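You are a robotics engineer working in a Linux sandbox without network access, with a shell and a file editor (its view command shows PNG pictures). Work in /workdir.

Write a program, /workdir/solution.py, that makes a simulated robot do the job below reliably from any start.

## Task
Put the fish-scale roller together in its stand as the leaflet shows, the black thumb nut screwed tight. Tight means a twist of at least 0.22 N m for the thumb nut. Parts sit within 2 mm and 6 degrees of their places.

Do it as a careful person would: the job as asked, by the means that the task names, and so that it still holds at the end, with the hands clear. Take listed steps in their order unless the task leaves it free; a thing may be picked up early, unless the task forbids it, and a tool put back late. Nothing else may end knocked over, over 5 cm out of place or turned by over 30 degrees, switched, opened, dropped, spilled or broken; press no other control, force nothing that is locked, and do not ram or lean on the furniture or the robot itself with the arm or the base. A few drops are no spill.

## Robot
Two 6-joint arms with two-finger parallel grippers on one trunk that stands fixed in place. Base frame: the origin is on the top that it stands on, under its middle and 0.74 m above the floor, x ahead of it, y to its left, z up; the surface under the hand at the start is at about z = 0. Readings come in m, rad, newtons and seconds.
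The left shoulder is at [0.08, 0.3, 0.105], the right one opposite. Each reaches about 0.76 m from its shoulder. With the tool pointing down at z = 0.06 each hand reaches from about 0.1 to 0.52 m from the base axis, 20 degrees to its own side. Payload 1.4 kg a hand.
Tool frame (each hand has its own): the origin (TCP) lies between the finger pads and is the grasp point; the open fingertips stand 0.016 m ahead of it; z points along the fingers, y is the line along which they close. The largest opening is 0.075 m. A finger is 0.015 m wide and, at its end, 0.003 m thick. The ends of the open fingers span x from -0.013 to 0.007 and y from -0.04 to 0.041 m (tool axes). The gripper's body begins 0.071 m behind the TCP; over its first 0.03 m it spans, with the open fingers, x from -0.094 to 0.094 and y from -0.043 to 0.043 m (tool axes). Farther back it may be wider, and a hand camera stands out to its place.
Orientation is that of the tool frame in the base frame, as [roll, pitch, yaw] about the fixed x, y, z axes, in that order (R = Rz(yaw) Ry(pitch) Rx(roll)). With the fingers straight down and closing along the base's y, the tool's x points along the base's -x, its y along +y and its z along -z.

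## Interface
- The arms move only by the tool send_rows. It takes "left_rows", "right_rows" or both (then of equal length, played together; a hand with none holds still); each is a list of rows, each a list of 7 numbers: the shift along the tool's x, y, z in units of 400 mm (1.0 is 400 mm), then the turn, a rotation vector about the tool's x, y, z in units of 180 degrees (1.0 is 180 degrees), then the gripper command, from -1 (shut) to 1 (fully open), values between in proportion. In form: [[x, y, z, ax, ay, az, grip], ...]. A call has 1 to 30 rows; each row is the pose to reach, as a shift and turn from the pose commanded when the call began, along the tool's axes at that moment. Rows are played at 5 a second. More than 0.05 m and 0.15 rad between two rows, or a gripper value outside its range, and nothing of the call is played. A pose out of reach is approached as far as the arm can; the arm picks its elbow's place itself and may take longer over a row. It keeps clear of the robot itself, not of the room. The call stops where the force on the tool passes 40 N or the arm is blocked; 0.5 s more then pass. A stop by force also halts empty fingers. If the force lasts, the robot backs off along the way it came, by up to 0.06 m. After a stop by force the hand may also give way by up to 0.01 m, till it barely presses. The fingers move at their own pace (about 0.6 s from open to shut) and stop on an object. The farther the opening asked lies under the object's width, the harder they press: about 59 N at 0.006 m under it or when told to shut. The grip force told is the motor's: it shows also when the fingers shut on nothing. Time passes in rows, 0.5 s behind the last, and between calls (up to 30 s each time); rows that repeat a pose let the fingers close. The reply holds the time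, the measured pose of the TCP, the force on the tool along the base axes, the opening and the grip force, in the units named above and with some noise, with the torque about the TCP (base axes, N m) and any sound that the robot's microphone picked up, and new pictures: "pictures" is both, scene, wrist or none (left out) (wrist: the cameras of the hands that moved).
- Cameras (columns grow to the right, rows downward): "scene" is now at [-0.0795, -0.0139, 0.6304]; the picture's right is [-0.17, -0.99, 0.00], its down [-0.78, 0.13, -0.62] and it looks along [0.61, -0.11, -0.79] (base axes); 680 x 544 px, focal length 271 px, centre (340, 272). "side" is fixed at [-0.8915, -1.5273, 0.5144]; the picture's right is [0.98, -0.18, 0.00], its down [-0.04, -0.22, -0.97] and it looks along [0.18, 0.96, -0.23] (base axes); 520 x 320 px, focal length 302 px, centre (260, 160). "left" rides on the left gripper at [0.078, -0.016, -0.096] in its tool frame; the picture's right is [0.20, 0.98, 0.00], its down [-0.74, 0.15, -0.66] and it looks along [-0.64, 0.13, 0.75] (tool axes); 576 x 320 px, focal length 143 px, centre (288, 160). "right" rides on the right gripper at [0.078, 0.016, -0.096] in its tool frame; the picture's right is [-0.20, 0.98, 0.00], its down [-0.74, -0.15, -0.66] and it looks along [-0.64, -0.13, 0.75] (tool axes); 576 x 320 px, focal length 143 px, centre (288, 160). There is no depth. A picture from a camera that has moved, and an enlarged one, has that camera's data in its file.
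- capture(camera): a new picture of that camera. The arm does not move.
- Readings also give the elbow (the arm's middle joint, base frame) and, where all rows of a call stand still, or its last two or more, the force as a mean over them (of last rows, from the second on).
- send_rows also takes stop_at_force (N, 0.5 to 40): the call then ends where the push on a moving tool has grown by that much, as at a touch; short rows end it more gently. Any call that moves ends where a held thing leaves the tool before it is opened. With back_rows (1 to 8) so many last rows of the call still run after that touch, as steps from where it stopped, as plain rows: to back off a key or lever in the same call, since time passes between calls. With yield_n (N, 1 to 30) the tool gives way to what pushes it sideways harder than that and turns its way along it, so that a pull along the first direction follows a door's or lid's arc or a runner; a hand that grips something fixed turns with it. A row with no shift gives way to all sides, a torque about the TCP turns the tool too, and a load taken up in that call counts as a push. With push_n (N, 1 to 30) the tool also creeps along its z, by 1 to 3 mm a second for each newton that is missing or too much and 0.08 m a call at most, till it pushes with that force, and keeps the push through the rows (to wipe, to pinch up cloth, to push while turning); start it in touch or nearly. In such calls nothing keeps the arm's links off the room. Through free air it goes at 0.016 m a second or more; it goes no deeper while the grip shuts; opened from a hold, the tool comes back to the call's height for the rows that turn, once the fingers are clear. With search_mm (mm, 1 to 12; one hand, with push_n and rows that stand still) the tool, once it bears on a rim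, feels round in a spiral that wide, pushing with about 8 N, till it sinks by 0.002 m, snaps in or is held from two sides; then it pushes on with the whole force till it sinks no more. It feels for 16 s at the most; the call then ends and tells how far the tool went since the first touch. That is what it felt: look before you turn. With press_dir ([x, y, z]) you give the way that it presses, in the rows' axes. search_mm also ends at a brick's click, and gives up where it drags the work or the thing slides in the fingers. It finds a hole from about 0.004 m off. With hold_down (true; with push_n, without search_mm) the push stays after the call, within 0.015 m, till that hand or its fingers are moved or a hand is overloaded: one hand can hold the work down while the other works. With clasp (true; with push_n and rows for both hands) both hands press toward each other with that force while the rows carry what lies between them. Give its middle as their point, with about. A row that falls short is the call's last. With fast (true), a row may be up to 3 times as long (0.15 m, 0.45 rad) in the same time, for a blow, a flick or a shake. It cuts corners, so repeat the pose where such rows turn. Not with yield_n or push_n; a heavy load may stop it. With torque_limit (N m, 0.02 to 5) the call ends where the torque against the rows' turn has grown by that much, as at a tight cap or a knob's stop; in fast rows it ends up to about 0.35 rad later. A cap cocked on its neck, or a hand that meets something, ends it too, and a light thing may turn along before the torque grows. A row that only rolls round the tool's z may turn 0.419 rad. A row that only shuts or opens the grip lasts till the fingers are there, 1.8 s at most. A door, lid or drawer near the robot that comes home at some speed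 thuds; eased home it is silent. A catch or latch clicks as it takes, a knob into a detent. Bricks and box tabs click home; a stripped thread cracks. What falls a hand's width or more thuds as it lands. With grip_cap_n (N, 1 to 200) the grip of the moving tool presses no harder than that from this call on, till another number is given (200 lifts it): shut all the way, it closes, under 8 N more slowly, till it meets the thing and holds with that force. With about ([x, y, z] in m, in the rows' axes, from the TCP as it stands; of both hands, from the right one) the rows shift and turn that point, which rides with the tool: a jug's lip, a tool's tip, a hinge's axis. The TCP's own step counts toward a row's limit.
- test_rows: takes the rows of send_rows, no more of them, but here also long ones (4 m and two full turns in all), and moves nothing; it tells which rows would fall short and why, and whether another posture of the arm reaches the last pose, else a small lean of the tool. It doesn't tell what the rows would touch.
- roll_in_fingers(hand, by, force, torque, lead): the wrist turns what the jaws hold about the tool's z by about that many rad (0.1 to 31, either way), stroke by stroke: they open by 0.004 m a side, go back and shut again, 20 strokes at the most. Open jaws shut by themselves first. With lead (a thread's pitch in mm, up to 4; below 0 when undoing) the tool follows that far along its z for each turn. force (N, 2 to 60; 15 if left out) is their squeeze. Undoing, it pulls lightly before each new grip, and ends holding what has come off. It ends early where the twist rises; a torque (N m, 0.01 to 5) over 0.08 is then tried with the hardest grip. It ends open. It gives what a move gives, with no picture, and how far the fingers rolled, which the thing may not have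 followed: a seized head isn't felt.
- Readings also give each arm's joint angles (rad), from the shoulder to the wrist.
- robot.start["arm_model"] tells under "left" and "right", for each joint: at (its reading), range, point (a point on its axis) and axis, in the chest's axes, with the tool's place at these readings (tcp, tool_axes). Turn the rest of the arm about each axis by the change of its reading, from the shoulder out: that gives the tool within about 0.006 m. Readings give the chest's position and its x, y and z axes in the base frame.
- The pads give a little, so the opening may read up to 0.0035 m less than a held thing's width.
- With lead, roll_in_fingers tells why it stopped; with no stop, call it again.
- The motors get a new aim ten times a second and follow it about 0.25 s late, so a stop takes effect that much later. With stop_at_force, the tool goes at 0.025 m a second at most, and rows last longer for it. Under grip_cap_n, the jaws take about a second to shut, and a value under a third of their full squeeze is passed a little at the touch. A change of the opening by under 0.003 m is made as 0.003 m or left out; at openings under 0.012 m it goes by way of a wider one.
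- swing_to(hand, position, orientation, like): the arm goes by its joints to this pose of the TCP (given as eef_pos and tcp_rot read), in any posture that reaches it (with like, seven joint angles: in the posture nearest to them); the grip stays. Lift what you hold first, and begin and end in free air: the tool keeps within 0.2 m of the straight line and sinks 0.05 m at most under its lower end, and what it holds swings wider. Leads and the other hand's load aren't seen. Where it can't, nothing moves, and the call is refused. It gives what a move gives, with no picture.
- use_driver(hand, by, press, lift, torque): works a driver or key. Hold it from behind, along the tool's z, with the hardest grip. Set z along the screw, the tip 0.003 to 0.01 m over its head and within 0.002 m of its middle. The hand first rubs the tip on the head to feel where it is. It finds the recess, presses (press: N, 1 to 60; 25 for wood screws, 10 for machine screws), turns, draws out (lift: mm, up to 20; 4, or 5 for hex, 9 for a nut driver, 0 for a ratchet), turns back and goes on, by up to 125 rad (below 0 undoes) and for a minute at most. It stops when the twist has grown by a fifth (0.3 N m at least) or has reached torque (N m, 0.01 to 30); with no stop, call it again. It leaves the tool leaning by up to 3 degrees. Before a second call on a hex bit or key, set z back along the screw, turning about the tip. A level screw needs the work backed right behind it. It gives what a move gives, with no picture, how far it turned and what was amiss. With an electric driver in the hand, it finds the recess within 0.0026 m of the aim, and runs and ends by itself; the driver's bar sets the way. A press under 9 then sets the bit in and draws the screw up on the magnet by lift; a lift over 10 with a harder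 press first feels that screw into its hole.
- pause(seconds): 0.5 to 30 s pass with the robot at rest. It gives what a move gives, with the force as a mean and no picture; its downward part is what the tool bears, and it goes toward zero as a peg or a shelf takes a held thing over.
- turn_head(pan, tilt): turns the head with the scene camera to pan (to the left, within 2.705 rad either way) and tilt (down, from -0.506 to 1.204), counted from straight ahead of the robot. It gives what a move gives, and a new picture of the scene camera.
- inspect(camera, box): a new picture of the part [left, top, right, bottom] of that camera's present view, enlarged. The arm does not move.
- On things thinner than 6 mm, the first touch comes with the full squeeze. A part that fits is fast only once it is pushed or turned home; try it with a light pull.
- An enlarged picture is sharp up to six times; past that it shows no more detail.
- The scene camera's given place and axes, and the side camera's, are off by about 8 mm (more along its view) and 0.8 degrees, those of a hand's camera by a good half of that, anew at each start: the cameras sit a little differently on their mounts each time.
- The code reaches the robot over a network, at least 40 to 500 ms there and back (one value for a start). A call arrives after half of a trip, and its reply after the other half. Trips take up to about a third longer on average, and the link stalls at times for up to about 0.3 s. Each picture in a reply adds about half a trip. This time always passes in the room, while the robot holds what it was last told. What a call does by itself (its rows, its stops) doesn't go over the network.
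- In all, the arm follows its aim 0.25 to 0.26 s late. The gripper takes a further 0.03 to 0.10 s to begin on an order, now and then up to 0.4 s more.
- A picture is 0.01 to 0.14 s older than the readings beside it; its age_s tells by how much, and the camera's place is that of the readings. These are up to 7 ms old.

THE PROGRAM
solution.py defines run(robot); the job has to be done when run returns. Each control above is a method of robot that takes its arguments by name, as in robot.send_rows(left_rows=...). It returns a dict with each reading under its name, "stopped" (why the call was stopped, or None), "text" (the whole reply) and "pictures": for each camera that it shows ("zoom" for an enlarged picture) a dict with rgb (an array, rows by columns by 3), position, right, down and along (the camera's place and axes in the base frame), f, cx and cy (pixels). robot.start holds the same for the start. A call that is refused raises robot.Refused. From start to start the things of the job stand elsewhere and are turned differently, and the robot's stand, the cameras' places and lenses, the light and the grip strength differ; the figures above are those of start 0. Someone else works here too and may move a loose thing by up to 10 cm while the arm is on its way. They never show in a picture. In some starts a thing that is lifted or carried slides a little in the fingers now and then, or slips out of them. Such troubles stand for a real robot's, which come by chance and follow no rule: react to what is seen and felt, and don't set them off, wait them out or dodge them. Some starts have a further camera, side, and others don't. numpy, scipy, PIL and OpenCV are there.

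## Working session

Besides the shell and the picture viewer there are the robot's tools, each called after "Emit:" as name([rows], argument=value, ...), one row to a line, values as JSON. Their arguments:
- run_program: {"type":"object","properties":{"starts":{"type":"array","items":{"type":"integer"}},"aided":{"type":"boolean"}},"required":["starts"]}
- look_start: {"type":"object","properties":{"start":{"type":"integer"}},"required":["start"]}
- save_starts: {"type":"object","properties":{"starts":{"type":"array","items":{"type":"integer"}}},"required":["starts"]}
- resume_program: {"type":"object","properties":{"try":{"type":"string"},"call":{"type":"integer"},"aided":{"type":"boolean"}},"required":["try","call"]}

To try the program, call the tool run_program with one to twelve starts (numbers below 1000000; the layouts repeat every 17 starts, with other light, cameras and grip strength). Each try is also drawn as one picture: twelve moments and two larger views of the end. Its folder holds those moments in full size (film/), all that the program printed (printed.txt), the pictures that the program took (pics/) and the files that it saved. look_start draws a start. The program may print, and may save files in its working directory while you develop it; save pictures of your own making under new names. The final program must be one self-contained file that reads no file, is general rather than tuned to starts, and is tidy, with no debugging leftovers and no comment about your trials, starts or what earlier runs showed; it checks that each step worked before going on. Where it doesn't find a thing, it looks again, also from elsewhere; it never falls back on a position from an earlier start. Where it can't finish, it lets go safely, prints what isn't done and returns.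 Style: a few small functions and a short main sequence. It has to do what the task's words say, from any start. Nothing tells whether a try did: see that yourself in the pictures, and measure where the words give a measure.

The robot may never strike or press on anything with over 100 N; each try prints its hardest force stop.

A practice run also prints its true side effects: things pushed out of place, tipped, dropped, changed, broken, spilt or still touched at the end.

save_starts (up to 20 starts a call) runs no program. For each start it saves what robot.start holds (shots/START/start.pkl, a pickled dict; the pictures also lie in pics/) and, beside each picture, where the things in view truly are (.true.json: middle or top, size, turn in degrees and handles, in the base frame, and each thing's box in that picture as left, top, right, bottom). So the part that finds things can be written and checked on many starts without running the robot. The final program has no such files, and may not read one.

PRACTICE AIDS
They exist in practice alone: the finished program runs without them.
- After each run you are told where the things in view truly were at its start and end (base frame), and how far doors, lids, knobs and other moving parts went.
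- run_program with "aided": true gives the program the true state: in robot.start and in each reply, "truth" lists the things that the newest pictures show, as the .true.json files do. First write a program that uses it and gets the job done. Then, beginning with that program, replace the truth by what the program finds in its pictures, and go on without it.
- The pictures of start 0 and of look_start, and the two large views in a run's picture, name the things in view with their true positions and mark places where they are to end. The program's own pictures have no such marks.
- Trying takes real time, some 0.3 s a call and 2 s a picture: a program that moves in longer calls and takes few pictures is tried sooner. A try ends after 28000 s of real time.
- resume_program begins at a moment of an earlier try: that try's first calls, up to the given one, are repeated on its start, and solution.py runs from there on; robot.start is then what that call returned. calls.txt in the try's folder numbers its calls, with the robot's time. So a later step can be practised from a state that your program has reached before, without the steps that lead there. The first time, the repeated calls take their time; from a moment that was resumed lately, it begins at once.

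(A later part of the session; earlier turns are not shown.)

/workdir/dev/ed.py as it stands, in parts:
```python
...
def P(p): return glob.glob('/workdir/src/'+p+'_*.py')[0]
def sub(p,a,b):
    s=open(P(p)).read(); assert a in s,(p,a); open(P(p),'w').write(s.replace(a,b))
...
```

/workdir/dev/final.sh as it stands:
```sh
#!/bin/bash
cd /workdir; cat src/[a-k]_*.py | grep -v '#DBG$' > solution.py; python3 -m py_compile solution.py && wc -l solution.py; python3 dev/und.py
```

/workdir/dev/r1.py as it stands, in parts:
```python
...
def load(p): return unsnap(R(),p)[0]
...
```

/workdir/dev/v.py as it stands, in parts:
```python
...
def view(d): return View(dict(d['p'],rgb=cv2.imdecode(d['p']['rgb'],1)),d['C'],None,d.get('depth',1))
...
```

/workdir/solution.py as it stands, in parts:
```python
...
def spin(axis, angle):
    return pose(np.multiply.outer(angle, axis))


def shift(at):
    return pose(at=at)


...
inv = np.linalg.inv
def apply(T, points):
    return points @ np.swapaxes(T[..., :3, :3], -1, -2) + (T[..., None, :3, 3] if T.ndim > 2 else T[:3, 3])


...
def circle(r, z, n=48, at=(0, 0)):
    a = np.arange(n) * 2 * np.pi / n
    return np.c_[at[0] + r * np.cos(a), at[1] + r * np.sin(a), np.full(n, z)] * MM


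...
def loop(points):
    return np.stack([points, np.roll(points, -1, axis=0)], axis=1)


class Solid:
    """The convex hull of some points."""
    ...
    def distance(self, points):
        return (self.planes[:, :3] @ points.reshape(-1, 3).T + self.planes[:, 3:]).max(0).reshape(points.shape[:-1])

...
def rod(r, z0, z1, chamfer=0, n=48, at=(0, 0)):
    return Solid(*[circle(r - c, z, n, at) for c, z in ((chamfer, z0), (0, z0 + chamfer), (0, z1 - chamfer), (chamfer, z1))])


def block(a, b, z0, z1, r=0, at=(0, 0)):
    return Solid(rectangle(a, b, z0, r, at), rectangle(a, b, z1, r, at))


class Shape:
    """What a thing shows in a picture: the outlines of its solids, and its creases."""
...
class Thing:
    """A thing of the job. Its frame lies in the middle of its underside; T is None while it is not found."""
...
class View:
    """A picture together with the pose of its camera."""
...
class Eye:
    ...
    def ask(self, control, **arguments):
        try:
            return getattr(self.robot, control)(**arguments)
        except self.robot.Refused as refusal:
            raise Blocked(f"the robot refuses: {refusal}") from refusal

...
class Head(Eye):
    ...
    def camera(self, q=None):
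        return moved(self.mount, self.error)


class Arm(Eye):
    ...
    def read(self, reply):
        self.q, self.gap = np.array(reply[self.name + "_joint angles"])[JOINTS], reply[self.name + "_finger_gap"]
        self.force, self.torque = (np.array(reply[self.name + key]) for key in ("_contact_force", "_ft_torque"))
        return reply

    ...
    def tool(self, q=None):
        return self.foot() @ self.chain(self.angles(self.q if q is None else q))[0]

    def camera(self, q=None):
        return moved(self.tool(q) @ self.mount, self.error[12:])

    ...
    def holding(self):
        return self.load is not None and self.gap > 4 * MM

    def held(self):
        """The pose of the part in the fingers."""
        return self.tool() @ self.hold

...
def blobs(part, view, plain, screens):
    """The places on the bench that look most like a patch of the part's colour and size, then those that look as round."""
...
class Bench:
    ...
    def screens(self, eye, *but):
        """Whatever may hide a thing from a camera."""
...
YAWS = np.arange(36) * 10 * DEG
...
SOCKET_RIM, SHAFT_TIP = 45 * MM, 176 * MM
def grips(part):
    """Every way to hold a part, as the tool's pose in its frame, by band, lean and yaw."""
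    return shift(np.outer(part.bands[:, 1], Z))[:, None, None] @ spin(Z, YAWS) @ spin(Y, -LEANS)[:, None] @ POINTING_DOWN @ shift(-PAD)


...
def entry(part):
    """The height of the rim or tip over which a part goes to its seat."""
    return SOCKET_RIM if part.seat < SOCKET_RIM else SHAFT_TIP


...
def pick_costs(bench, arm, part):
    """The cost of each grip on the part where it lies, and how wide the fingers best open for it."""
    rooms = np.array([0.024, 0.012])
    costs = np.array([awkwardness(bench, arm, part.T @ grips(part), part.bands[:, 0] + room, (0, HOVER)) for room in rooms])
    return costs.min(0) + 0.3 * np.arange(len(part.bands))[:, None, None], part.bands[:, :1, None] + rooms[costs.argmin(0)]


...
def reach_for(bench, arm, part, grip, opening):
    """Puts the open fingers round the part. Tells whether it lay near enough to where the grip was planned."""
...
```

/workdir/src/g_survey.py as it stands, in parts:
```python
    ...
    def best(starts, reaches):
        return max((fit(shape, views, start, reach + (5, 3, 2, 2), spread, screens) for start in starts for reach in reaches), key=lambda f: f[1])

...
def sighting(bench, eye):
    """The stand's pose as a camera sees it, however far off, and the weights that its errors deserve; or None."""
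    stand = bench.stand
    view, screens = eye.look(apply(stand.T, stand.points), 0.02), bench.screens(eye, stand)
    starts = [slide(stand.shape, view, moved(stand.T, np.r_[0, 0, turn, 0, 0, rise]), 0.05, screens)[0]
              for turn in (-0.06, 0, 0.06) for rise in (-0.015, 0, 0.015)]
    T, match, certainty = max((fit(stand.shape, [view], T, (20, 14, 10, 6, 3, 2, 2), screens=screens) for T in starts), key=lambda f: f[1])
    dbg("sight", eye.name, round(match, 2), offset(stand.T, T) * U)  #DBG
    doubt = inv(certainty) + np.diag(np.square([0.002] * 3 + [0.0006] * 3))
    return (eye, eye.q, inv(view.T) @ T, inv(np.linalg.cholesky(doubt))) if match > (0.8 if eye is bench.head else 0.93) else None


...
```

```bash
cd /workdir; sed -n 1000,1469p solution.py
```

```text
def grips(part):
    """Every way to hold a part, as the tool's pose in its frame, by band, lean and yaw."""
    return shift(np.outer(part.bands[:, 1], Z))[:, None, None] @ spin(Z, YAWS) @ spin(Y, -LEANS)[:, None] @ POINTING_DOWN @ shift(-PAD)


def lifted(tools, rise):
    """Tool poses raised as straight up as the fingers can go without sweeping what is between them."""
    across = tools[..., :3, 1]
    return shift(unit(Z - across * across[..., 2:] + 1e-9) * rise) @ tools


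def entry(part):
    """The height of the rim or tip over which a part goes to its seat."""
    return SOCKET_RIM if part.seat < SOCKET_RIM else SHAFT_TIP


def awkwardness(bench, arm, tools, gaps, rises):
    """How cramped the arm is at these tool poses (by band first), raised by each of the rises; infinite if they are impossible."""
    cost = np.where(abs(tools[..., 2, 1]) < 0.7, 0, np.inf)
    for rise in rises:
        q, room = arm.solve(lifted(tools, rise))
        cost += np.where(room > 0.05, np.exp(-room.clip(0) / 0.06), np.inf)
        for band, gap in enumerate(gaps):
            possible = np.isfinite(cost[band])
            if possible.any():
                risk = bench.risk(arm, q[band][possible], min(gap, WIDEST))
                cost[band][possible] += np.where(risk < 4, risk + 5 * (risk - 1).clip(0), np.inf)
    return cost


def pick_costs(bench, arm, part):
    """The cost of each grip on the part where it lies, and how wide the fingers best open for it."""
    rooms = np.array([0.024, 0.012])
    costs = np.array([awkwardness(bench, arm, part.T @ grips(part), part.bands[:, 0] + room, (0, HOVER)) for room in rooms])
    return costs.min(0) + 0.3 * np.arange(len(part.bands))[:, None, None], part.bands[:, :1, None] + rooms[costs.argmin(0)]


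def drop_costs(bench, arm, part, tools, widths):
    """The cost of letting go at these tool poses, and how far above them that is best done."""
    drops = np.array({0: [1.5, 5, 9, 16, 26], 4: [1.5], 8: [-2]}[part.turns]) * MM
    costs = np.array([awkwardness(bench, arm, tools, widths + 0.006, [drop]) + (drop / 0.02) ** 2 for drop in drops])
    return costs.min(0), drops[costs.argmin(0)]


def seat_costs(bench, arm, part):
    """The cost of each grip for bringing the part to its seat, turned there as suits best."""
    tools = bench.seat(part) @ grips(part)
    cost = drop_costs(bench, arm, part, tools, part.bands[:, 0])[0]
    cost += awkwardness(bench, arm, tools, part.bands[:, 0] + 0.02, [entry(part) - part.seat + 0.02])
    cost += np.where(LEANS > -0.2, (15 if part is bench.parts[-1] else 0.5) * (LEANS - 0.3) ** 2, np.inf)[:, None]
    underside = inv(grips(part) @ arm.mount)[..., :3, 3]
    cost += np.interp(abs(underside[..., 1] / underside[..., 2]), (0.9, 1.1), (0, 4), right=np.inf)  # the camera has to see it go in
    folds = 4 if part.turns == 4 else len(YAWS)
    return np.tile(cost.reshape(*cost.shape[:2], folds, -1).min(2), folds)


def resting_places(bench, part, count=150):
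    """Some poses, free of other things and in the head's sight, in which the part may be laid down for a while."""
    solids = [(solid, T) for solid, T in bench.solids(part) if solid is not bench.pan.bulk[0]] + [(solid, np.eye(4)) for solid in BODY]
    eye, found = bench.head.camera()[:3, 3], []
    for x, y, way in bench.random.uniform((0.15, -0.33, -np.pi), (0.48, 0.48, np.pi), (1500, 3)):
        lean = bench.random.choice({0: [0, 0, 0, 25], 4: [99], 8: [0, 0, 0, 25, 110]}[part.turns]) * DEG
        T = shift([x, y, 0]) @ spin(Z, way / 2 if part.turns == 4 else way) @ spin(Y, lean) @ shift(-Z * part.height / 2)
        T[2, 3] += bench.floor(T, 0.01) - apply(T, part.points)[:, 2].min()
        axis = apply(T, np.outer(np.linspace(0, part.height, 9), Z))
        if all(solid.distance(apply(inv(P), axis)).min() > part.width / 2 + 0.018
               and not solid.hides(apply(inv(P), eye), apply(inv(P), axis), -0.02).any() for solid, P in solids):
            found.append(T)
        if len(found) == count:
            break
    return found


def plan(bench, part):
    """How the part best gets nearer to its seat: the arm, grip and opening, and where to lay it down for a new grip, if at all."""
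    upside_down = part.turns == 0 and part.T[:3, 2] @ (0.4, 0, 1) < 0
    here = part.T @ pose(X * np.pi, Z * part.height) if upside_down else part.T
    part.T = None
    seats = np.array([seat_costs(bench, arm, part) for arm in bench.arms])

    def picks_at(T):
        part.T = T
        return np.swapaxes([pick_costs(bench, arm, part) for arm in bench.arms], 0, 1)

    picks, openings = picks_at(here)
    cost, rest = picks + seats, None
    for tried, place in enumerate(resting_places(bench, part) if cost.min() > 2.5 else []):
        there = picks_at(place)[0]
        by_way = picks + there.min(3, keepdims=True) + min((there + seats).min(), 20 + 5 * tilt(place)) + 1
        if by_way.min() < cost.min():
            cost, rest = by_way, place
        if tried > 15 and cost.min() < 3 + tried / 50:
            break
    best, part.T = np.unravel_index(cost.argmin(), cost.shape), here
    if np.isinf(cost.min()):
        raise Trouble(f"no hand can take the {part.name} where it lies")
    return bench.arms[best[0]], grips(part)[best[1:]], openings[best], rest


# ---------------------------------------------------------------- picking and placing

def squared_up(T, seat, turns=0):
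    """The seat's pose, turned about its axis as near to T as the part's shape allows."""
    D = inv(seat) @ T
    yaw = np.arctan2(D[1, 0] - D[0, 1], D[0, 0] + D[1, 1])
    return seat @ spin(Z, np.round(yaw / (np.pi / 2)) * np.pi / 2 if turns == 4 else yaw)


def check_hold(bench, arm):
    """Measures how the part sits in the fingers, where it may have turned or slid. Gives the picture."""
    part, pads = arm.load, arm.tool() @ shift(PAD)
    slides = np.r_[0, apply(inv(arm.hold), PAD)[2] - np.arange(0.03, part.height, 0.012)]
    for turns, slides, least in (([0], [0], 0.68), ([0, -15, 15, -30, 30, -50, 50], slides, 0.45)) if arm.holding() else ():
        guesses = [pads @ spin(Y, turn * DEG) @ shift(-PAD) @ arm.hold @ shift(Z * by) for turn in turns for by in slides]
        view = arm.look(apply(np.array(guesses), np.r_[part.points, [Z * -0.018]]).reshape(-1, 3), 0.005)
        T = measure(bench, part, [view], guesses, 0.005 + 0.001 * len(turns), least=least)
        if T is not None:
            arm.hold = inv(arm.tool()) @ T
            return view
    raise Trouble(f"the {part.name} is not seen in the fingers")


def spot(bench, arm, part):
    """Measures a part with the hand's camera, and looks round for it if it is not in its place."""
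    T = observe(bench, part, arm)
    if T is None:
        part.missed.append(apply(part.T, part.middle))
        T = search(bench, part, arm)
    part.T = T
    if T is None:
        raise Trouble(f"the {part.name} is not where it was")


def reach_for(bench, arm, part, grip, opening):
    """Puts the open fingers round the part. Tells whether it lay near enough to where the grip was planned."""
    planned = part.T
    arm.grip(opening)
    bench.travel(arm, arm.solve(lifted(planned @ grip, HOVER))[0])
    for rise in (0.025, 0, 0, 0):
        spot(bench, arm, part)
        tool = squared_up(planned, part.T) @ grip
        if apart(tool, planned @ grip) > 0.02 or tilt(inv(planned) @ part.T) > 12 * DEG:
            return False
        if apart(tool, arm.tool()) < 1.5 * MM:
            break
        arm.ease(lifted(tool, rise), free=rise > 0)
    return True


def lift(bench, arm):
    """Raises the hand clear of the bench, or of the shaft if it is there, as far as the arm reaches."""
    rise, at = HOVER, apply(inv(bench.stand.T) @ arm.tool(), PAD)
    if np.linalg.norm(at[:2]) < 0.025:
        rise = max(0.02 - (apply(arm.held(), arm.load.points)[:, 2].min() - entry(arm.load) if arm.load else at[2] - SHAFT_TIP - 0.01), 0)
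    rises = np.linspace(rise, 0, 9)[:, None]
    tools = shift(Z * rises) @ arm.tool() if arm.load else lifted(arm.tool(), rises)
    arm.ease(tools[np.argmax(arm.solve(tools)[1] > 0.03)], 6 * MM, free=True)


def pick(bench, part):
    """Takes the part up. Gives the arm, and where it is to be laid down for a new grip, if at all."""
    for _ in range(4):
        arm, grip, opening, rest = plan(bench, part)
        bench.park(*set(bench.arms) - {arm})
        if reach_for(bench, arm, part, grip, opening):
            arm.grip(0)
            part.missed.append(apply(part.T, part.middle))
            arm.load, arm.hold, part.T = part, inv(arm.tool()) @ part.T, None
            lift(bench, arm)
            check_hold(bench, arm)
            part.missed.clear()
            return arm, rest
    raise Trouble(f"the {part.name} does not keep still")


def let_go(bench, arm):
    arm.load.T, arm.load = arm.held(), None
    arm.grip(arm.gap + 0.02)
    lift(bench, arm)


def best_turn(bench, arm, places, rise):
    """The best tool pose for setting the held part down at one of these places from this far above, or None."""
    tools = (places.reshape(-1, 4, 4) @ inv(arm.hold))[None]
    cost = drop_costs(bench, arm, arm.load, tools, np.array([arm.gap]))[0] + awkwardness(bench, arm, tools, [arm.gap + 0.02], [rise])
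    cost = cost[0] + 0.1 * np.square(arm.solve(tools[0])[0] - arm.SQUARE)[:, 4:].sum(1)
    return tools[0, cost.argmin()] if np.isfinite(cost.min()) else None


def drop_height(bench, arm, tool):
    return drop_costs(bench, arm, arm.load, tool[None, None], np.array([arm.gap]))[1].item()


def put_down(bench, arm, rest=None):
    """Lays the held part down: in the place planned for it, else in any that is free."""
    for places in ([] if rest is None else [rest], resting_places(bench, arm.load)):
        tool = best_turn(bench, arm, np.array(places)[:, None] @ spin(Z, YAWS), HOVER) if places else None
        if tool is not None:
            bench.travel(arm, arm.solve(shift(Z * HOVER) @ tool)[0])
            arm.ease(shift(Z * 0.025) @ tool, free=True)
            arm.ease(shift(Z * drop_height(bench, arm, tool)) @ tool, 2.5 * MM)
            return let_go(bench, arm)
    raise Trouble(f"there is no place to lay the {arm.load.name} down")


def find_seat(bench, arm, part, close):
    """Measures where the part has to go: by the stand for the handle, else by the roller as far as it is built."""
    built, stand, spread = bench.built, bench.stand, (0.02, 0.02, 0.02, 0.003, 0.003, 0.003)
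    if built:
        shape = Shape([Solid(solid.points + Z * p.seat) for p in built for solid in p.shape.solids], [p.shape.creases[0] + Z * p.seat for p in built])
        views = [arm.look(apply(stand.T, np.outer((0.082, 0.157), Z)), 0.03), close]
        T = measure(bench, stand, views, [stand.T], 0.008, spread, shape, built)
        if T is not None:
            T = fit(Shape(shape.solids[2:]), views, T, (5, 3, 2), [0.01, 0.01] + [1e-4] * 4, bench.screens(arm, stand, *built), above=max(0.13, part.seat + MM))[0]
    else:
        views = [arm.look(apply(stand.T, stand.points[-4:]), 0.01), arm.look(apply(stand.T, Z * SOCKET_RIM), 0.03)]
        T = measure(bench, stand, views, [stand.T], 0.015, spread)
    if T is None:
        raise Trouble("the roller is not where it was")
    bench.set_roller(T)
    return bench.seat(part)


def line_up(bench, arm):
    """Centres the held part over its seat, a little above the entry. Gives the seat's pose."""
    part = arm.load
    for _ in range(5):
        seat = find_seat(bench, arm, part, check_hold(bench, arm))
        T = arm.held()
        seat = squared_up(T, seat, part.turns)
        over = seat @ shift(Z * (entry(part) - part.seat + 0.01))
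        miss = offset(over, T)
        if np.linalg.norm(miss[3:5]) < 1.5 * MM and abs(miss[5]) < 3 * MM and np.linalg.norm(miss[:3]) < 2 * DEG:
            break
        arm.ease(over @ inv(arm.hold), free=True)
    return seat


def wriggle(arm, goal):
    """Rubs the held part round, and twists a square one to and fro, while the soft arm presses it toward the goal."""
    phase, pushed_off = np.linspace(0, np.pi, 60)[:, None], offset(goal, arm.held())[3:] * (1, 1, 0)
    twist = Z * 12 * DEG * (arm.load.turns == 4) * np.sin(7 * phase)
    rub = 6.5 * MM * (X * np.cos(10 * phase) + Y * np.sin(10 * phase)) - pushed_off / 2
    for piece in np.split(goal @ pose(twist * np.sin(phase), rub * np.sin(phase)), 6):
        if offset(goal, arm.held())[5] > 3 * MM:
            arm.trace(piece @ inv(arm.hold), np.r_[[1.2] * 10, 0][:, None])
    arm.ease(goal @ inv(arm.hold))


def lower(bench, arm, seat):
    """Lowers the held part along the seat's axis, stage by stage. Tells whether it went in."""
    part, top, drop = arm.load, entry(arm.load) - arm.load.seat, drop_height(bench, arm, seat @ inv(arm.hold))
    stages = [(rise, 7 * MM) for rise in (top - 0.009, top - 0.022) if rise > drop + 0.004]
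    for rise, slack in stages + [(drop, (10 if part.turns == 4 else 4.2) * MM)]:
        goal = seat @ shift(Z * rise)
        arm.ease(goal @ inv(arm.hold), 2.5 * MM)
        if offset(goal, arm.held())[5] > 4 * MM:
            wriggle(arm, goal)
        if offset(goal, arm.held())[5] > slack:
            return False
    T = measure(bench, part, [arm.look(apply(goal, part.points), 0.01)], [arm.held()], 0.006)
    return T is not None and apart(T, arm.held()) < 0.008 and tilt(inv(seat) @ T) < 8 * DEG


def insert(bench, arm):
    """Puts the held part into the socket or onto the shaft, and lets go."""
    part = bench.offered = arm.load
    for _ in range(3):
        seat = line_up(bench, arm)
        if part.turns == 4:
            arm.grip(0, 14)  # so that the socket can turn it square
        if lower(bench, arm, seat):
            if part is bench.parts[-1]:
                start_thread(arm)
            let_go(bench, arm)
            part.T = None
            return check_seat(bench, arm)
        arm.grip(0)
        lift(bench, arm)
    raise Trouble(f"the {part.name} does not go in")


# ---------------------------------------------------------------- screwing the nut down

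PITCH, THREAD_END = 1.25 * MM, 164 * MM
TIGHT = 0.3  # N m over the wrist's own friction, to be felt in three steps; the job asks for 0.22
STROKE = np.arange(60, -61, -4) * DEG


def sweep(arm, tools):
    """Turns the tool through these poses. Gives the twist that the wrist then feels against a clockwise turn."""
    arm.trace(tools, np.outer([1] * len(tools) + [0], (1, 1, 1, 1, 1, 0)))
    return arm.torque[2]


def start_thread(arm):
    """Gives the nut a first turn with the grip that it came in."""
    nut = arm.held()
    tools = nut @ spin(Z, STROKE[STROKE <= 0]) @ inv(nut) @ arm.tool(arm.aim - arm.sag)
    arm.grip(0, 12)
    with suppress(Blocked):
        sweep(arm, tools[:1 + np.cumprod(arm.solve(tools[1:])[1] > 0.04).sum()])


def plan_strokes(bench, nut):
    """The arm that has room for the longest and most upright stroke, and the tool's poses along it, counted from the nut."""
    options, pads = [], shift(np.outer(0.011 + PITCH * STROKE / (2 * np.pi), Z))
    for arm in bench.arms:
        heading = np.arctan2(*(nut.T[:3, 3] - arm.points[0])[1::-1])
        for lean in np.arange(8, 62, 3) * DEG:
            tools = pads @ spin(Z, heading + STROKE) @ spin(Y, -lean) @ POINTING_DOWN @ shift(-PAD)
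            q, room = arm.solve(shift(nut.T[:3, 3]) @ tools)
            free = (room > 0.06) & (bench.risk(arm, q, 0.046) < 1.5)
            for span in np.split(np.arange(len(q)), np.flatnonzero(np.diff(free)) + 1):
                if free[span].sum() > 4:
                    options.append((len(span) - 30 * lean, arm, tools[span]))
    if not options:
        raise Trouble("no hand can turn the thumb nut")
    return max(options, key=lambda option: option[0])[1:]


def stroke(arm, tools, idle):
    """Turns the nut through one stroke, in short steps and a firm grip once it bites. Tells whether it is tight."""
    twist, done, squeeze, hard_steps = 0, 1, 0, 0
    while done < len(tools) and hard_steps < 3:
        step, force = (5, 18) if twist < 0.1 else (1, 45)
        if force != squeeze:
            arm.grip(0, force)
        twist, done, squeeze = sweep(arm, tools[done:done + step]) - idle, min(done + step, len(tools)), force
        if twist > 0.08:
            twist = np.mean([arm.feel() for _ in range(4)]) - idle
        hard_steps += twist >= TIGHT
    if hard_steps == 3:  # a little way back, which only frees the handle in its socket
        nut = shift(apply(tools[done - 1], PAD))
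        sweep(arm, nut @ spin(Z, np.radians([2, 4, 6, 7])) @ inv(nut) @ tools[done - 1])
    arm.grip(0.046)
    return hard_steps == 3


def reach_nut(bench, arm, nut, tool):
    """Puts the open fingers round the nut on its stud, as nearly in this pose as a clear way in allows."""
    planned, ways_in = nut.T, grips(nut)[0].reshape(-1, 4, 4)
    unlike = np.linalg.norm(offset(tool, planned @ ways_in), axis=1)
    if not reach_for(bench, arm, nut, ways_in[np.argmin(pick_costs(bench, arm, nut)[0][0].ravel() + 3 * unlike)], 0.052):
        raise Trouble("the thumb nut is not on the stud")
    bench.set_roller(shift((nut.T - planned)[:3, 3]) @ bench.stand.T)


def screw_down(bench, nut):
    """Runs the nut down the stud till it is tight, and sees after each stroke that it has followed."""
    arm, tools = plan_strokes(bench, nut)
    middle = len(tools) // 2

    def on_nut(T):
        return shift(nut.T[:3, 3]) @ T

    reach_nut(bench, arm, nut, on_nut(tools[middle]))
    way_out = shift(-nut.T[:3, 3]) @ arm.tool()
    arm.ease(on_nut(tools[middle]), free=True)
    sweep(arm, on_nut(tools[middle::-1]))
    idle = np.mean([sweep(arm, piece) for piece in np.array_split(on_nut(tools), 5)])
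    first_seat, heights, tight = nut.seat, [], False
    while not tight:
        sweep(arm, on_nut(tools[::-1]))
        spot(bench, arm, nut)
        heights.append(nut.T[2, 3])
        sunk, due = heights[0] - heights[-1], (len(heights) - 1) * np.ptp(tools[:, 2, 3])
        if tilt(nut.T) > 10 * DEG or apart(nut.T, bench.seat(nut)) > 0.025 or due - sunk > 3.5 * MM:
            raise Trouble("the thumb nut does not run down its thread")
        nut.seat = max(first_seat - sunk, THREAD_END)
        tight = stroke(arm, on_nut(tools), idle)
    if nut.seat > THREAD_END + 4 * MM:
        raise Trouble("the thumb nut sticks above the disc")
    bench.tight = True
    arm.ease(on_nut(way_out))
    lift(bench, arm)


# ---------------------------------------------------------------- the job

def look_afresh(bench):
    things = [bench.leaflet, bench.pan, bench.parts[0]]
    for thing in things:
        thing.T = None
    look_round(bench, things)


def get_ready(bench):
    """Finds the large things, and calibrates the robot against the stand."""
    for tries_left in (3, 2, 1, 0):
        try:
            look_afresh(bench)
            calibrate(bench)
            return look_afresh(bench)
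        except Trouble:
            for eye in (bench.head, *bench.arms):
                eye.error *= 0
            if not tries_left:
                raise


def advance(bench, part):
    """Brings a part to its seat, or to where it can be gripped better."""
    hunt(bench, part)
    holders = [(arm, None) for arm in bench.arms if arm.load]
    arm, rest = holders[0] if holders else pick(bench, part)
    rise = entry(part) - part.seat + 0.02
    tool = best_turn(bench, arm, bench.seat(part) @ spin(Z, YAWS[::9] if part.turns == 4 else YAWS), rise)
    if tool is None or rest is not None or arm.load is not part:
        return put_down(bench, arm, rest)
    bench.travel(arm, arm.solve(shift(Z * rise) @ tool)[0])
    insert(bench, arm)


def recover(bench, lay_down):
    """Gets the hands free after a step has failed."""
    if not bench.to_do() and not bench.tight:
        bench.built.pop().T = None  # a loose nut may have come off
    for arm in bench.arms:
        arm.grip(arm.opening)
        if not arm.holding():
            arm.load = None
            arm.grip(arm.gap + 0.015)
        if not arm.at_rest():
            with suppress(Trouble):
                lift(bench, arm)
        if arm.load:
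            try:
                check_hold(bench, arm)
            except Trouble:
                lay_down = True
            if lay_down:
                put_down(bench, arm)


def assemble(bench):
    """Works through the parts in the leaflet's order, looking again and trying anew where a step fails."""
    failures = 0
    for _ in range(50):
        try:
            if failures:
                recover(bench, failures % 2 == 0)
            if bench.tight:
                return bench.park(*bench.arms)
            look_round(bench, [bench.leaflet, bench.pan, *bench.to_do()])
            if bench.to_do():
                advance(bench, bench.to_do()[0])
            else:
                screw_down(bench, bench.parts[-1])
            failures = 0
        except Trouble:
            failures += 1
            if failures > 8:
                raise
    raise Trouble("too many tries")


def run(robot):
    bench = Bench(robot)
    try:
        for arm in bench.arms:
            arm.draw_back()
        get_ready(bench)
        assemble(bench)
    except Trouble as trouble:
        with suppress(Trouble):
            recover(bench, True)
            bench.park(*bench.arms)
        undone = [f"the {part.name} is not in its place" for part in bench.to_do()]
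        print(f"Stopped, as {trouble}:", ", ".join(undone + ["the thumb nut is not tight"] * (not bench.tight)) or "a hand is not clear")
```

```bash
cd /workdir; python3 -c "import black" 2>&1 | tail -1; python3 -c "import yapf" 2>&1 | tail -1; cp solution.py /tmp/before_wrap.py; cp -r src src_pre_wrap; awk 'length>120 && !/#DBG$/ {print FILENAME":"FNR":"length": "$0}' src/*.py; cat dev/ed.py
```

```text
ModuleNotFoundError: No module named 'black'
ModuleNotFoundError: No module named 'yapf'
src/a_geometry.py:140:125:     return Solid(*[circle(r - c, z, n, at) for c, z in ((chamfer, z0), (0, z0 + chamfer), (0, z1 - chamfer), (chamfer, z1))])
src/a_geometry.py:156:130:         lines = np.concatenate([loop(solid.outline(view.pixels(apply(M, solid.points)))) for solid in self.solids] + self.creases)
src/b_models.py:32:141:     shape = Shape([grip, collar, rod(4.9, 84, 152, 0.8), rod(3.6, 152, 164, 0.7)], [loop(circle(15.5, 84)), loop(rectangle(12, 12, 1.6, 4))])
src/b_models.py:63:128:     corners = np.array([(115, 151), (106, 160), (-106, 160), (-115, 151), (-115, -151), (-106, -160), (106, -160), (115, -151)])
src/b_models.py:67:124:     return Thing("pan", Shape([], creases), [block(108, 153, 0, 8, 14), block(25, 25, 8, 32, at=(-15, 95)), *rim, *pegs], 1)
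src/b_models.py:72:143:         return loop(np.array([(x, 0.4545 * up - 96.5, 0.892 * up) for x, up in ((-half, low), (half, low), (half, high), (-half, high))]) * MM)
src/c_vision.py:18:131:         self.rgb = cv2.resize(np.asarray(picture["rgb"], np.float32) / 255, None, fx=scale, fy=scale, interpolation=cv2.INTER_AREA)
src/d_robot.py:23:124:     return [Solid((np.array(middle + end) * MM + Y * gap / 2) * (1, side, 1)) for side in (1, -1) for end in (lower, upper)]
src/d_robot.py:51:123:         low, high = (np.clip((local[:, :2] + m) / depth * self.f + self.size / 2, 0, self.size) for m in (-margin, margin))
src/d_robot.py:55:122:         return View(self.ask("inspect", camera=self.name, box=box)["pictures"]["zoom"], self.camera(), self, depth.mean())
src/d_robot.py:70:121:     """An arm, steered by its joint readings. Its errors are those of the joints, of its foot and of the camera mount."""
src/d_robot.py:71:123:     ERRORS = np.r_[0.012, 0.012, 0.015, 0.05, 0.05, 0.05, 0.02, 0.02, 0.001, [0.015] * 3, [0.007] * 3, 0.003, 0.003, 0.007]
src/d_robot.py:77:121:         self.zero, self.limits, points, axes = (np.array(model[key])[JOINTS] for key in ("at", "range", "point", "axis"))
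src/d_robot.py:104:123:         """The true angles for these readings: each joint has its own error, and a bounded share in a shift of the tool."""
src/d_robot.py:123:131:         hand = [block(55, 60, -190, -57, at=(-42, 0)), block(50, 12, -130, -100, at=(50, 0)), block(20, 32, -128, -88, at=(88, 0))]
src/d_robot.py:139:137:         angles = self.SQUARE + np.c_[-self.side * heading, shoulder, elbow, pitch - shoulder - elbow, self.side * sway, self.side * roll]
src/d_robot.py:143:135:         room = np.c_[q - self.limits[:, 0], self.limits[:, 1] - q, 1.25 - abs(sway), 2 * (0.985 - stretch), 5 * (radius - 0.05)].min(1)
src/d_robot.py:199:128:         self.trace(moved(here, np.linspace(0, way, count + 1)[1:]), np.r_[[1.3] * count, np.linspace(1.8, 0.6, 14), 0][:, None])
src/d_robot.py:230:129:         return (shift(self.points[0] * (1, 1, 0)) @ spin(Z, heading) @ shift(np.multiply.outer(out, X) + np.multiply.outer(z, Z))
src/e_search.py:51:138:         return np.float32(np.clip((light if colour == "white" else -0.8 * light) / 0.25 - 0.6, 0, 1) * np.clip(3 - strength / 0.12, 0, 1))
src/e_search.py:52:140:     return np.float32(np.clip((tint @ unit(colour - np.mean(colour)) / strength - 0.8) / 0.12, 0, 1) * np.clip(strength / 0.15 - 0.8, 0, 1))
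src/e_search.py:56:123:     """The places on the bench that look most like a patch of the part's colour and size, then those that look as round."""
src/e_search.py:62:145:     seen[seen] = view.shows(places) & ~np.any([solid.hides(apply(inv(T), view.T[:3, 3]), apply(inv(T), places)) for solid, T in screens], axis=0)
src/e_search.py:63:127:     patch = cv2.GaussianBlur(patch * seen, (0, 0), 0.8 * r / CELL) - 1.5 * cv2.GaussianBlur(patch * seen, (0, 0), 2 * r / CELL)
src/e_search.py:99:134:         tries.append(slide(part.shape, view, shift(view.ground(pixel, height)) @ A @ shift(-part.middle), 0.012 + part.middle[2] / 2))
src/f_bench.py:4:121: BODY = [Solid(circle(40, 0, 8), circle(22, 400, 8, (-65, 0))), rod(52, 0, 12, n=8),  # the head's pole and the arms' feet
src/f_bench.py:5:121:         *[solid for y in (300, -300) for solid in (rod(52, 0, 150, n=8, at=(60, y)), block(36, 100, 0, 22, at=(60, y)))]]
src/f_bench.py:14:128:         self.built, self.offered, self.tight = [], None, False  # the parts seen in their places, and the last one brought there
src/f_bench.py:33:134:         in_pan = self.pan.T is not None and (abs((inv(self.pan.T) @ T)[:2, 3]) < self.pan.bulk[0].points[:, :2].max(0) + margin).all()
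src/f_bench.py:38:121:         return [(solid, thing.T) for thing in things if thing.T is not None and thing not in but for solid in thing.bulk]
src/f_bench.py:44:129:             found += [(solid, arm.tool()) for solid in finger_solids(arm.gap + 0.005)] + (arm.solids() if arm is not eye else [])
src/f_bench.py:62:133:         others = [solid.distance(centres) for solid in ROOM] + [solid.distance(apply(inv(T), centres)) for solid, T in self.solids()]
src/f_bench.py:76:136:             return (self.risk(arm, q, arm.gap, np.minimum(margin, away / 4), True) < limit) & (room > 0) & (abs(same - q).max(1) < 0.02)
src/f_bench.py:87:134:             blocked = [(a, b) for a, b in zip(way, way[1:]) if not clear(np.linspace(nodes[a], nodes[b], int(12 * cost[a, b]))).all()]
src/g_survey.py:14:146:         return max((fit(shape, views, start, reach + (5, 3, 2, 2), spread, screens) for start in starts for reach in reaches), key=lambda f: f[1])
src/g_survey.py:48:132:     for at in blobs(thing, view, plain, bench.screens(eye, thing, bench.stand, bench.pan) + [(solid, np.eye(4)) for solid in BODY]):
src/g_survey.py:49:138:         if best[1] < (0.82 if thing.turns == 4 else 0.68) and sum(np.linalg.norm((at - place)[:2]) < 0.025 for place in thing.missed) < 2:
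src/g_survey.py:116:139:     T, match, certainty = max((fit(stand.shape, [view], T, (20, 14, 10, 6, 3, 2, 2), screens=screens) for T in starts), key=lambda f: f[1])
src/g_survey.py:119:130:     return (eye, eye.q, inv(view.T) @ T, inv(np.linalg.cholesky(doubt))) if match > (0.8 if eye is bench.head else 0.93) else None
src/g_survey.py:123:127:     """Sets the errors of the arms and cameras, and the stand's pose, to suit the sightings best. Tells whether these agree."""
src/g_survey.py:130:133:         return np.concatenate([x[3:]] + [weight @ offset(eye.camera(q) @ seen, bench.stand.T) for eye, q, seen, weight in sightings])
src/h_plan.py:12:135:     return shift(np.outer(part.bands[:, 1], Z))[:, None, None] @ spin(Z, YAWS) @ spin(Y, -LEANS)[:, None] @ POINTING_DOWN @ shift(-PAD)
src/h_plan.py:27:131:     """How cramped the arm is at these tool poses (by band first), raised by each of the rises; infinite if they are impossible."""
src/h_plan.py:43:124:     costs = np.array([awkwardness(bench, arm, part.T @ grips(part), part.bands[:, 0] + room, (0, HOVER)) for room in rooms])
src/h_plan.py:44:123:     return costs.min(0) + 0.3 * np.arange(len(part.bands))[:, None, None], part.bands[:, :1, None] + rooms[costs.argmin(0)]
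src/h_plan.py:61:133:     cost += np.interp(abs(underside[..., 1] / underside[..., 2]), (0.9, 1.1), (0, 4), right=np.inf)  # the camera has to see it go in
src/h_plan.py:68:135:     solids = [(solid, T) for solid, T in bench.solids(part) if solid is not bench.pan.bulk[0]] + [(solid, np.eye(4)) for solid in BODY]
src/h_plan.py:72:121:         T = shift([x, y, 0]) @ spin(Z, way / 2 if part.turns == 4 else way) @ spin(Y, lean) @ shift(-Z * part.height / 2)
src/h_plan.py:84:131:     """How the part best gets nearer to its seat: the arm, grip and opening, and where to lay it down for a new grip, if at all."""
src/i_handling.py:14:124:     for turns, slides, least in (([0], [0], 0.68), ([0, -15, 15, -30, 30, -50, 50], slides, 0.45)) if arm.holding() else ():
src/i_handling.py:15:122:         guesses = [pads @ spin(Y, turn * DEG) @ shift(-PAD) @ arm.hold @ shift(Z * by) for turn in turns for by in slides]
src/i_handling.py:55:138:         rise = max(0.02 - (apply(arm.held(), arm.load.points)[:, 2].min() - entry(arm.load) if arm.load else at[2] - SHAFT_TIP - 0.01), 0)
src/i_handling.py:87:133:     cost = drop_costs(bench, arm, arm.load, tools, np.array([arm.gap]))[0] + awkwardness(bench, arm, tools, [arm.gap + 0.02], [rise])
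src/i_handling.py:112:150:         shape = Shape([Solid(solid.points + Z * p.seat) for p in built for solid in p.shape.solids], [p.shape.creases[0] + Z * p.seat for p in built])
src/i_handling.py:116:163:             T = fit(Shape(shape.solids[2:]), views, T, (5, 3, 2), [0.01, 0.01] + [1e-4] * 4, bench.screens(arm, stand, *built), above=max(0.13, part.seat + MM))[0]
src/j_screw.py:24:125:     """The arm that has room for the longest and most upright stroke, and the tool's poses along it, counted from the nut."""
src/j_screw.py:64:121:     if not reach_for(bench, arm, nut, ways_in[np.argmin(pick_costs(bench, arm, nut)[0][0].ravel() + 3 * unlike)], 0.052):
src/k_main.py:94:137:         print(f"Stopped, as {trouble}:", ", ".join(undone + ["the thumb nut is not tight"] * (not bench.tight)) or "a hand is not clear")
import glob
def P(p): return glob.glob('/workdir/src/'+p+'_*.py')[0]
def sub(p,a,b):
    s=open(P(p)).read(); assert a in s,(p,a); open(P(p),'w').write(s.replace(a,b))
def cut(p,a,b,new):
    s=open(P(p)).read(); i=s.index(a); j=s.index(b,i) if b else len(s); open(P(p),'w').write(s[:i]+new+s[j:])
```

```bash
cd /workdir/dev; cat > e_.py <<'EOF'
from ed import *
import re, io, tokenize
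def brk(line, *marks):
    """break the line before each mark, aligned with the innermost open bracket; add parentheses at depth 0"""
    def opens(s):
        st=[]; q=None
        for i,c in enumerate(s):
            if q:
                if c==q: q=None
            elif c in '"\'': q=c
            elif c in '([{': st.append(i-(s.rfind('\n',0,i)+1))
            elif c in ')]}' and st: st.pop()
        return st
    for m in marks:
        assert line.count(m)==1,(line,m)
        i=line.index(m)
        if not opens(line[:i]):
            h=re.match(r'\s*(return |if |[\w\[\]\., ]+ [+]?= )',line); assert h,line
            tail=':' if h[1]=='if ' else ''
            line=line[:h.end()]+'('+line[h.end():len(line)-len(tail)]+')'+tail
            i=line.index(m)
            extra=4 if tail else 0
        else: extra=0
        line=line[:i].rstrip()+'\n'+' '*(opens(line[:i])[-1]+1+extra)+line[i:]
    return line
B={
'a':{140:['for c, z in'],156:['for solid in self']},
'b':{32:['[loop(circle(15.5'],63:['(-115, -151)'],67:[],72:['for x, up in']},
'c':{18:['interpolation=']},
'd':{23:['for side in'],51:['for m in'],71:['[0.015] * 3'],77:['for key in'],123:['block(20, 32'],139:['self.side * sway'],143:['1.25 - abs'],199:['np.r_[[1.3]']},
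'e':{51:['* np.clip(3 -'],52:['* np.clip(strength / 0.15'],62:['for solid, T in'],63:['- 1.5 * cv2'],99:['0.012 + part']},
'f':{33:['and (abs'],38:['for solid in thing'],44:['+ (arm.solids'],62:['+ [solid.distance(apply'],76:['& (room > 0)'],87:['if not clear']},
'g':{14:['for start in'],116:['for T in starts'],130:['for eye, q, seen']},
'h':{12:['@ spin(Z, YAWS)'],43:['for room in'],44:['part.bands[:, :1'],68:['+ [(solid, np.eye'],72:['@ spin(Y, lean)']},
'i':{15:['for turn in'],87:['+ awkwardness'],112:['[p.shape.creases'],116:['bench.screens']},
}
for p,d in B.items():
    L=open(P(p)).read().split('\n')
    for n,ms in d.items():
        L[n-1]=brk(L[n-1],*ms)
    open(P(p),'w').write('\n'.join(L))
sub('b','''    return Thing("pan", Shape([], creases), [block(108, 153, 0, 8, 14), block(25, 25, 8, 32, at=(-15, 95)), *rim, *pegs], 1)''',
'''    bulk = [block(108, 153, 0, 8, 14), block(25, 25, 8, 32, at=(-15, 95)), *rim, *pegs]
    return Thing("pan", Shape([], creases), bulk, 1)''')
sub('d','''        return View(self.ask("inspect", camera=self.name, box=box)["pictures"]["zoom"], self.camera(), self, depth.mean())''',
'''        picture = self.ask("inspect", camera=self.name, box=box)["pictures"]["zoom"]
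        return View(picture, self.camera(), self, depth.mean())''')
sub('d','Its errors are those of the joints, of its foot and of the camera mount.','Its errors are those of its joints, foot and camera mount.')
sub('d','each joint has its own error, and a bounded share in a shift of the tool.','a joint has its own error and a bounded share in the tool\'s.')
sub('d','''        return (shift(self.points[0] * (1, 1, 0)) @ spin(Z, heading) @ shift(np.multiply.outer(out, X) + np.multiply.outer(z, Z))
''','''        return (shift(self.points[0] * (1, 1, 0)) @ spin(Z, heading)
                @ shift(np.multiply.outer(out, X) + np.multiply.outer(z, Z))
''')
sub('e',"The places on the bench that look most like a patch of the part's colour and size, then those that look as round.","The places that look most like a patch of the part's colour and size, then those that look as round.")
sub('f','''BODY = [Solid(circle(40, 0, 8), circle(22, 400, 8, (-65, 0))), rod(52, 0, 12, n=8),  # the head's pole and the arms' feet
        *[solid for y in (300, -300) for solid in''','''# The head's pole and the arms' feet.
BODY = [Solid(circle(40, 0, 8), circle(22, 400, 8, (-65, 0))), rod(52, 0, 12, n=8),
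        *[solid for y in (300, -300)
          for solid in''')
sub('f','''        self.built, self.offered, self.tight = [], None, False  # the parts seen in their places, and the last one brought there
''','''        self.built, self.offered = [], None  # the parts seen in their places, and the last one brought there
        self.tight = False
''')
sub('g','''    for at in blobs(thing, view, plain, bench.screens(eye, thing, bench.stand, bench.pan) + [(solid, np.eye(4)) for solid in BODY]):
        if best[1] < (0.82 if thing.turns == 4 else 0.68) and sum(np.linalg.norm((at - place)[:2]) < 0.025 for place in thing.missed) < 2:
''','''    screens = bench.screens(eye, thing, bench.stand, bench.pan) + [(solid, np.eye(4)) for solid in BODY]
    for at in blobs(thing, view, plain, screens):
        misses = sum(np.linalg.norm((at - place)[:2]) < 0.025 for place in thing.missed)
        if best[1] < (0.82 if thing.turns == 4 else 0.68) and misses < 2:
''')
sub('g','''    return (eye, eye.q, inv(view.T) @ T, inv(np.linalg.cholesky(doubt))) if match > (0.8 if eye is bench.head else 0.93) else None''',
'''    least = 0.8 if eye is bench.head else 0.93
    return (eye, eye.q, inv(view.T) @ T, inv(np.linalg.cholesky(scatter))) if match > least else None''')
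sub('g','    doubt = inv(certainty)','    scatter = inv(certainty)')
sub('g',"Sets the errors of the arms and cameras, and the stand's pose, to suit the sightings best. Tells whether these agree.","Fits the robot's errors and the stand's pose to the sightings. Tells whether these agree.")
sub('h',"How cramped the arm is at these tool poses (by band first), raised by each of the rises; infinite if they are impossible.","How cramped the arm is at these tool poses (by band first), raised by each rise; infinite if impossible.")
sub('h','''    underside = inv(grips(part) @ arm.mount)[..., :3, 3]
''','''    underside = inv(grips(part) @ arm.mount)[..., :3, 3]  # the camera has to see it go in
''')
sub('h',"right=np.inf)  # the camera has to see it go in","right=np.inf)")
sub('h',"How the part best gets nearer to its seat: the arm, grip and opening, and where to lay it down for a new grip, if at all.","The best arm, grip and opening for the part, and where to lay it down for a new grip, if at all.")
sub('i','''    for turns, slides, least in (([0], [0], 0.68), ([0, -15, 15, -30, 30, -50, 50], slides, 0.45)) if arm.holding() else ():''',
'''    searches = ([0], [0], 0.68), ([0, -15, 15, -30, 30, -50, 50], slides, 0.45)
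    for turns, slides, least in searches if arm.holding() else ():''')
sub('i','''        rise = max(0.02 - (apply(arm.held(), arm.load.points)[:, 2].min() - entry(arm.load) if arm.load else at[2] - SHAFT_TIP - 0.01), 0)''',
'''        clearance = (apply(arm.held(), arm.load.points)[:, 2].min() - entry(arm.load) if arm.load
                     else at[2] - SHAFT_TIP - 0.01)
        rise = max(0.02 - clearance, 0)''')
sub('j',"The arm that has room for the longest and most upright stroke, and the tool's poses along it, counted from the nut.","The arm with room for the longest and most upright stroke, and the tool's poses along it, from the nut.")
sub('j','''    if not reach_for(bench, arm, nut, ways_in[np.argmin(pick_costs(bench, arm, nut)[0][0].ravel() + 3 * unlike)], 0.052):''',
'''    way_in = ways_in[np.argmin(pick_costs(bench, arm, nut)[0][0].ravel() + 3 * unlike)]
    if not reach_for(bench, arm, nut, way_in, 0.052):''')
sub('k','''        print(f"Stopped, as {trouble}:", ", ".join(undone + ["the thumb nut is not tight"] * (not bench.tight)) or "a hand is not clear")''',
'''        undone += ["the thumb nut is not tight"] * (not bench.tight)
        print(f"Stopped, as {trouble}:", ", ".join(undone) or "a hand is not clear")''')
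s=open(P('g')).read(); open(P('g'),'w').write(s.rstrip('\n')+'\n\n\n')
EOF
python3 e_.py && cd .. && dev/final.sh && awk 'length>120 {print FNR": "length": "$0}' solution.py; grep -n "doubt" src/g_survey.py
python3 - <<'EOF'
import ast, difflib
a=ast.unparse(ast.parse(open('/tmp/before_wrap.py').read())).split('\n'); b=ast.unparse(ast.parse(open('/workdir/solution.py').read())).split('\n')
for l in difflib.unified_diff(a,b,n=0,lineterm=''):
    if not l.startswith('@@'): print(l[:200])
EOF
grep -n "DBG" /workdir/src/j_screw.py /workdir/src/k_main.py | head -20
```

```text
1522 solution.py
undefined set() unused {'_', 'run'}
--- 
+++ 
-    return Thing('pan', Shape([], creases), [block(108, 153, 0, 8, 14), block(25, 25, 8, 32, at=(-15, 95)), *rim, *pegs], 1)
+    bulk = [block(108, 153, 0, 8, 14), block(25, 25, 8, 32, at=(-15, 95)), *rim, *pegs]
+    return Thing('pan', Shape([], creases), bulk, 1)
-        return View(self.ask('inspect', camera=self.name, box=box)['pictures']['zoom'], self.camera(), self, depth.mean())
+        picture = self.ask('inspect', camera=self.name, box=box)['pictures']['zoom']
+        return View(picture, self.camera(), self, depth.mean())
-    """An arm, steered by its joint readings. Its errors are those of the joints, of its foot and of the camera mount."""
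+    """An arm, steered by its joint readings. Its errors are those of its joints, foot and camera mount."""
-        """The true angles for these readings: each joint has its own error, and a bounded share in a shift of the tool."""
+        """The true angles for these readings: a joint has its own error and a bounded share in the tool's."""
-    """The places on the bench that look most like a patch of the part's colour and size, then those that look as round."""
+    """The places that look most like a patch of the part's colour and size, then those that look as round."""
-        self.built, self.offered, self.tight = ([], None, False)
+        self.built, self.offered = ([], None)
+        self.tight = False
-    for at in blobs(thing, view, plain, bench.screens(eye, thing, bench.stand, bench.pan) + [(solid, np.eye(4)) for solid in BODY]):
-        if best[1] < (0.82 if thing.turns == 4 else 0.68) and sum((np.linalg.norm((at - place)[:2]) < 0.025 for place in thing.missed)) < 2:
+    screens = bench.screens(eye, thing, bench.stand, bench.pan) + [(solid, np.eye(4)) for solid in BODY]
+    for at in blobs(thing, view, plain, screens):
+        misses = sum((np.linalg.norm((at - place)[:2]) < 0.025 for place in thing.missed))
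+        if best[1] < (0.82 if thing.turns == 4 else 0.68) and misses < 2:
-    doubt = inv(certainty) + np.diag(np.square([0.002] * 3 + [0.0006] * 3))
-    return (eye, eye.q, inv(view.T) @ T, inv(np.linalg.cholesky(doubt))) if match > (0.8 if eye is bench.head else 0.93) else None
+    scatter = inv(certainty) + np.diag(np.square([0.002] * 3 + [0.0006] * 3))
+    least = 0.8 if eye is bench.head else 0.93
+    return (eye, eye.q, inv(view.T) @ T, inv(np.linalg.cholesky(scatter))) if match > least else None
-    """Sets the errors of the arms and cameras, and the stand's pose, to suit the sightings best. Tells whether these agree."""
+    """Fits the robot's errors and the stand's pose to the sightings. Tells whether these agree."""
-    """How cramped the arm is at these tool poses (by band first), raised by each of the rises; infinite if they are impossible."""
+    """How cramped the arm is at these tool poses (by band first), raised by each rise; infinite if impossible."""
-    """How the part best gets nearer to its seat: the arm, grip and opening, and where to lay it down for a new grip, if at all."""
+    """The best arm, grip and opening for the part, and where to lay it down for a new grip, if at all."""
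-    for turns, slides, least in (([0], [0], 0.68), ([0, -15, 15, -30, 30, -50, 50], slides, 0.45)) if arm.holding() else ():
+    searches = (([0], [0], 0.68), ([0, -15, 15, -30, 30, -50, 50], slides, 0.45))
+    for turns, slides, least in searches if arm.holding() else ():
-        rise = max(0.02 - (apply(arm.held(), arm.load.points)[:, 2].min() - entry(arm.load) if arm.load else at[2] - SHAFT_TIP - 0.01), 0)
+        clearance = apply(arm.held(), arm.load.points)[:, 2].min() - entry(arm.load) if arm.load else at[2] - SHAFT_TIP - 0.01
+        rise = max(0.02 - clearance, 0)
-    """The arm that has room for the longest and most upright stroke, and the tool's poses along it, counted from the nut."""
+    """The arm with room for the longest and most upright stroke, and the tool's poses along it, from the nut."""
-    if not reach_for(bench, arm, nut, ways_in[np.argmin(pick_costs(bench, arm, nut)[0][0].ravel() + 3 * unlike)], 0.052):
+    way_in = ways_in[np.argmin(pick_costs(bench, arm, nut)[0][0].ravel() + 3 * unlike)]
+    if not reach_for(bench, arm, nut, way_in, 0.052):
-        print(f'Stopped, as {trouble}:', ', '.join(undone + ['the thumb nut is not tight'] * (not bench.tight)) or 'a hand is not clear')
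+        undone += ['the thumb nut is not tight'] * (not bench.tight)
+        print(f'Stopped, as {trouble}:', ', '.join(undone) or 'a hand is not clear')
/workdir/src/j_screw.py:37:    o = max(options, key=lambda option: option[0]); dbg("strokes", o[1].name, round((len(o[2]) - o[0]) / 30 / DEG), len(o[2]))  #DBG
/workdir/src/j_screw.py:52:        dbg("   twist", done, round(twist, 2), ((arm.aim - arm.q) * 1000).round(), arm.force, *re.findall("crack", arm.reply["text"]))  #DBG
/workdir/src/j_screw.py:89:        dbg("  stroke", len(heights), round(idle, 2), nut.T[:3, 3] * 1000, round(tilt(nut.T) / DEG, 1))  #DBG
/workdir/src/k_main.py:18:            dbg("TROUBLE", __import__("sys").exc_info()[1])  #DBG
/workdir/src/k_main.py:75:            dbg("TROUBLE", __import__("sys").exc_info()[1])  #DBG
```

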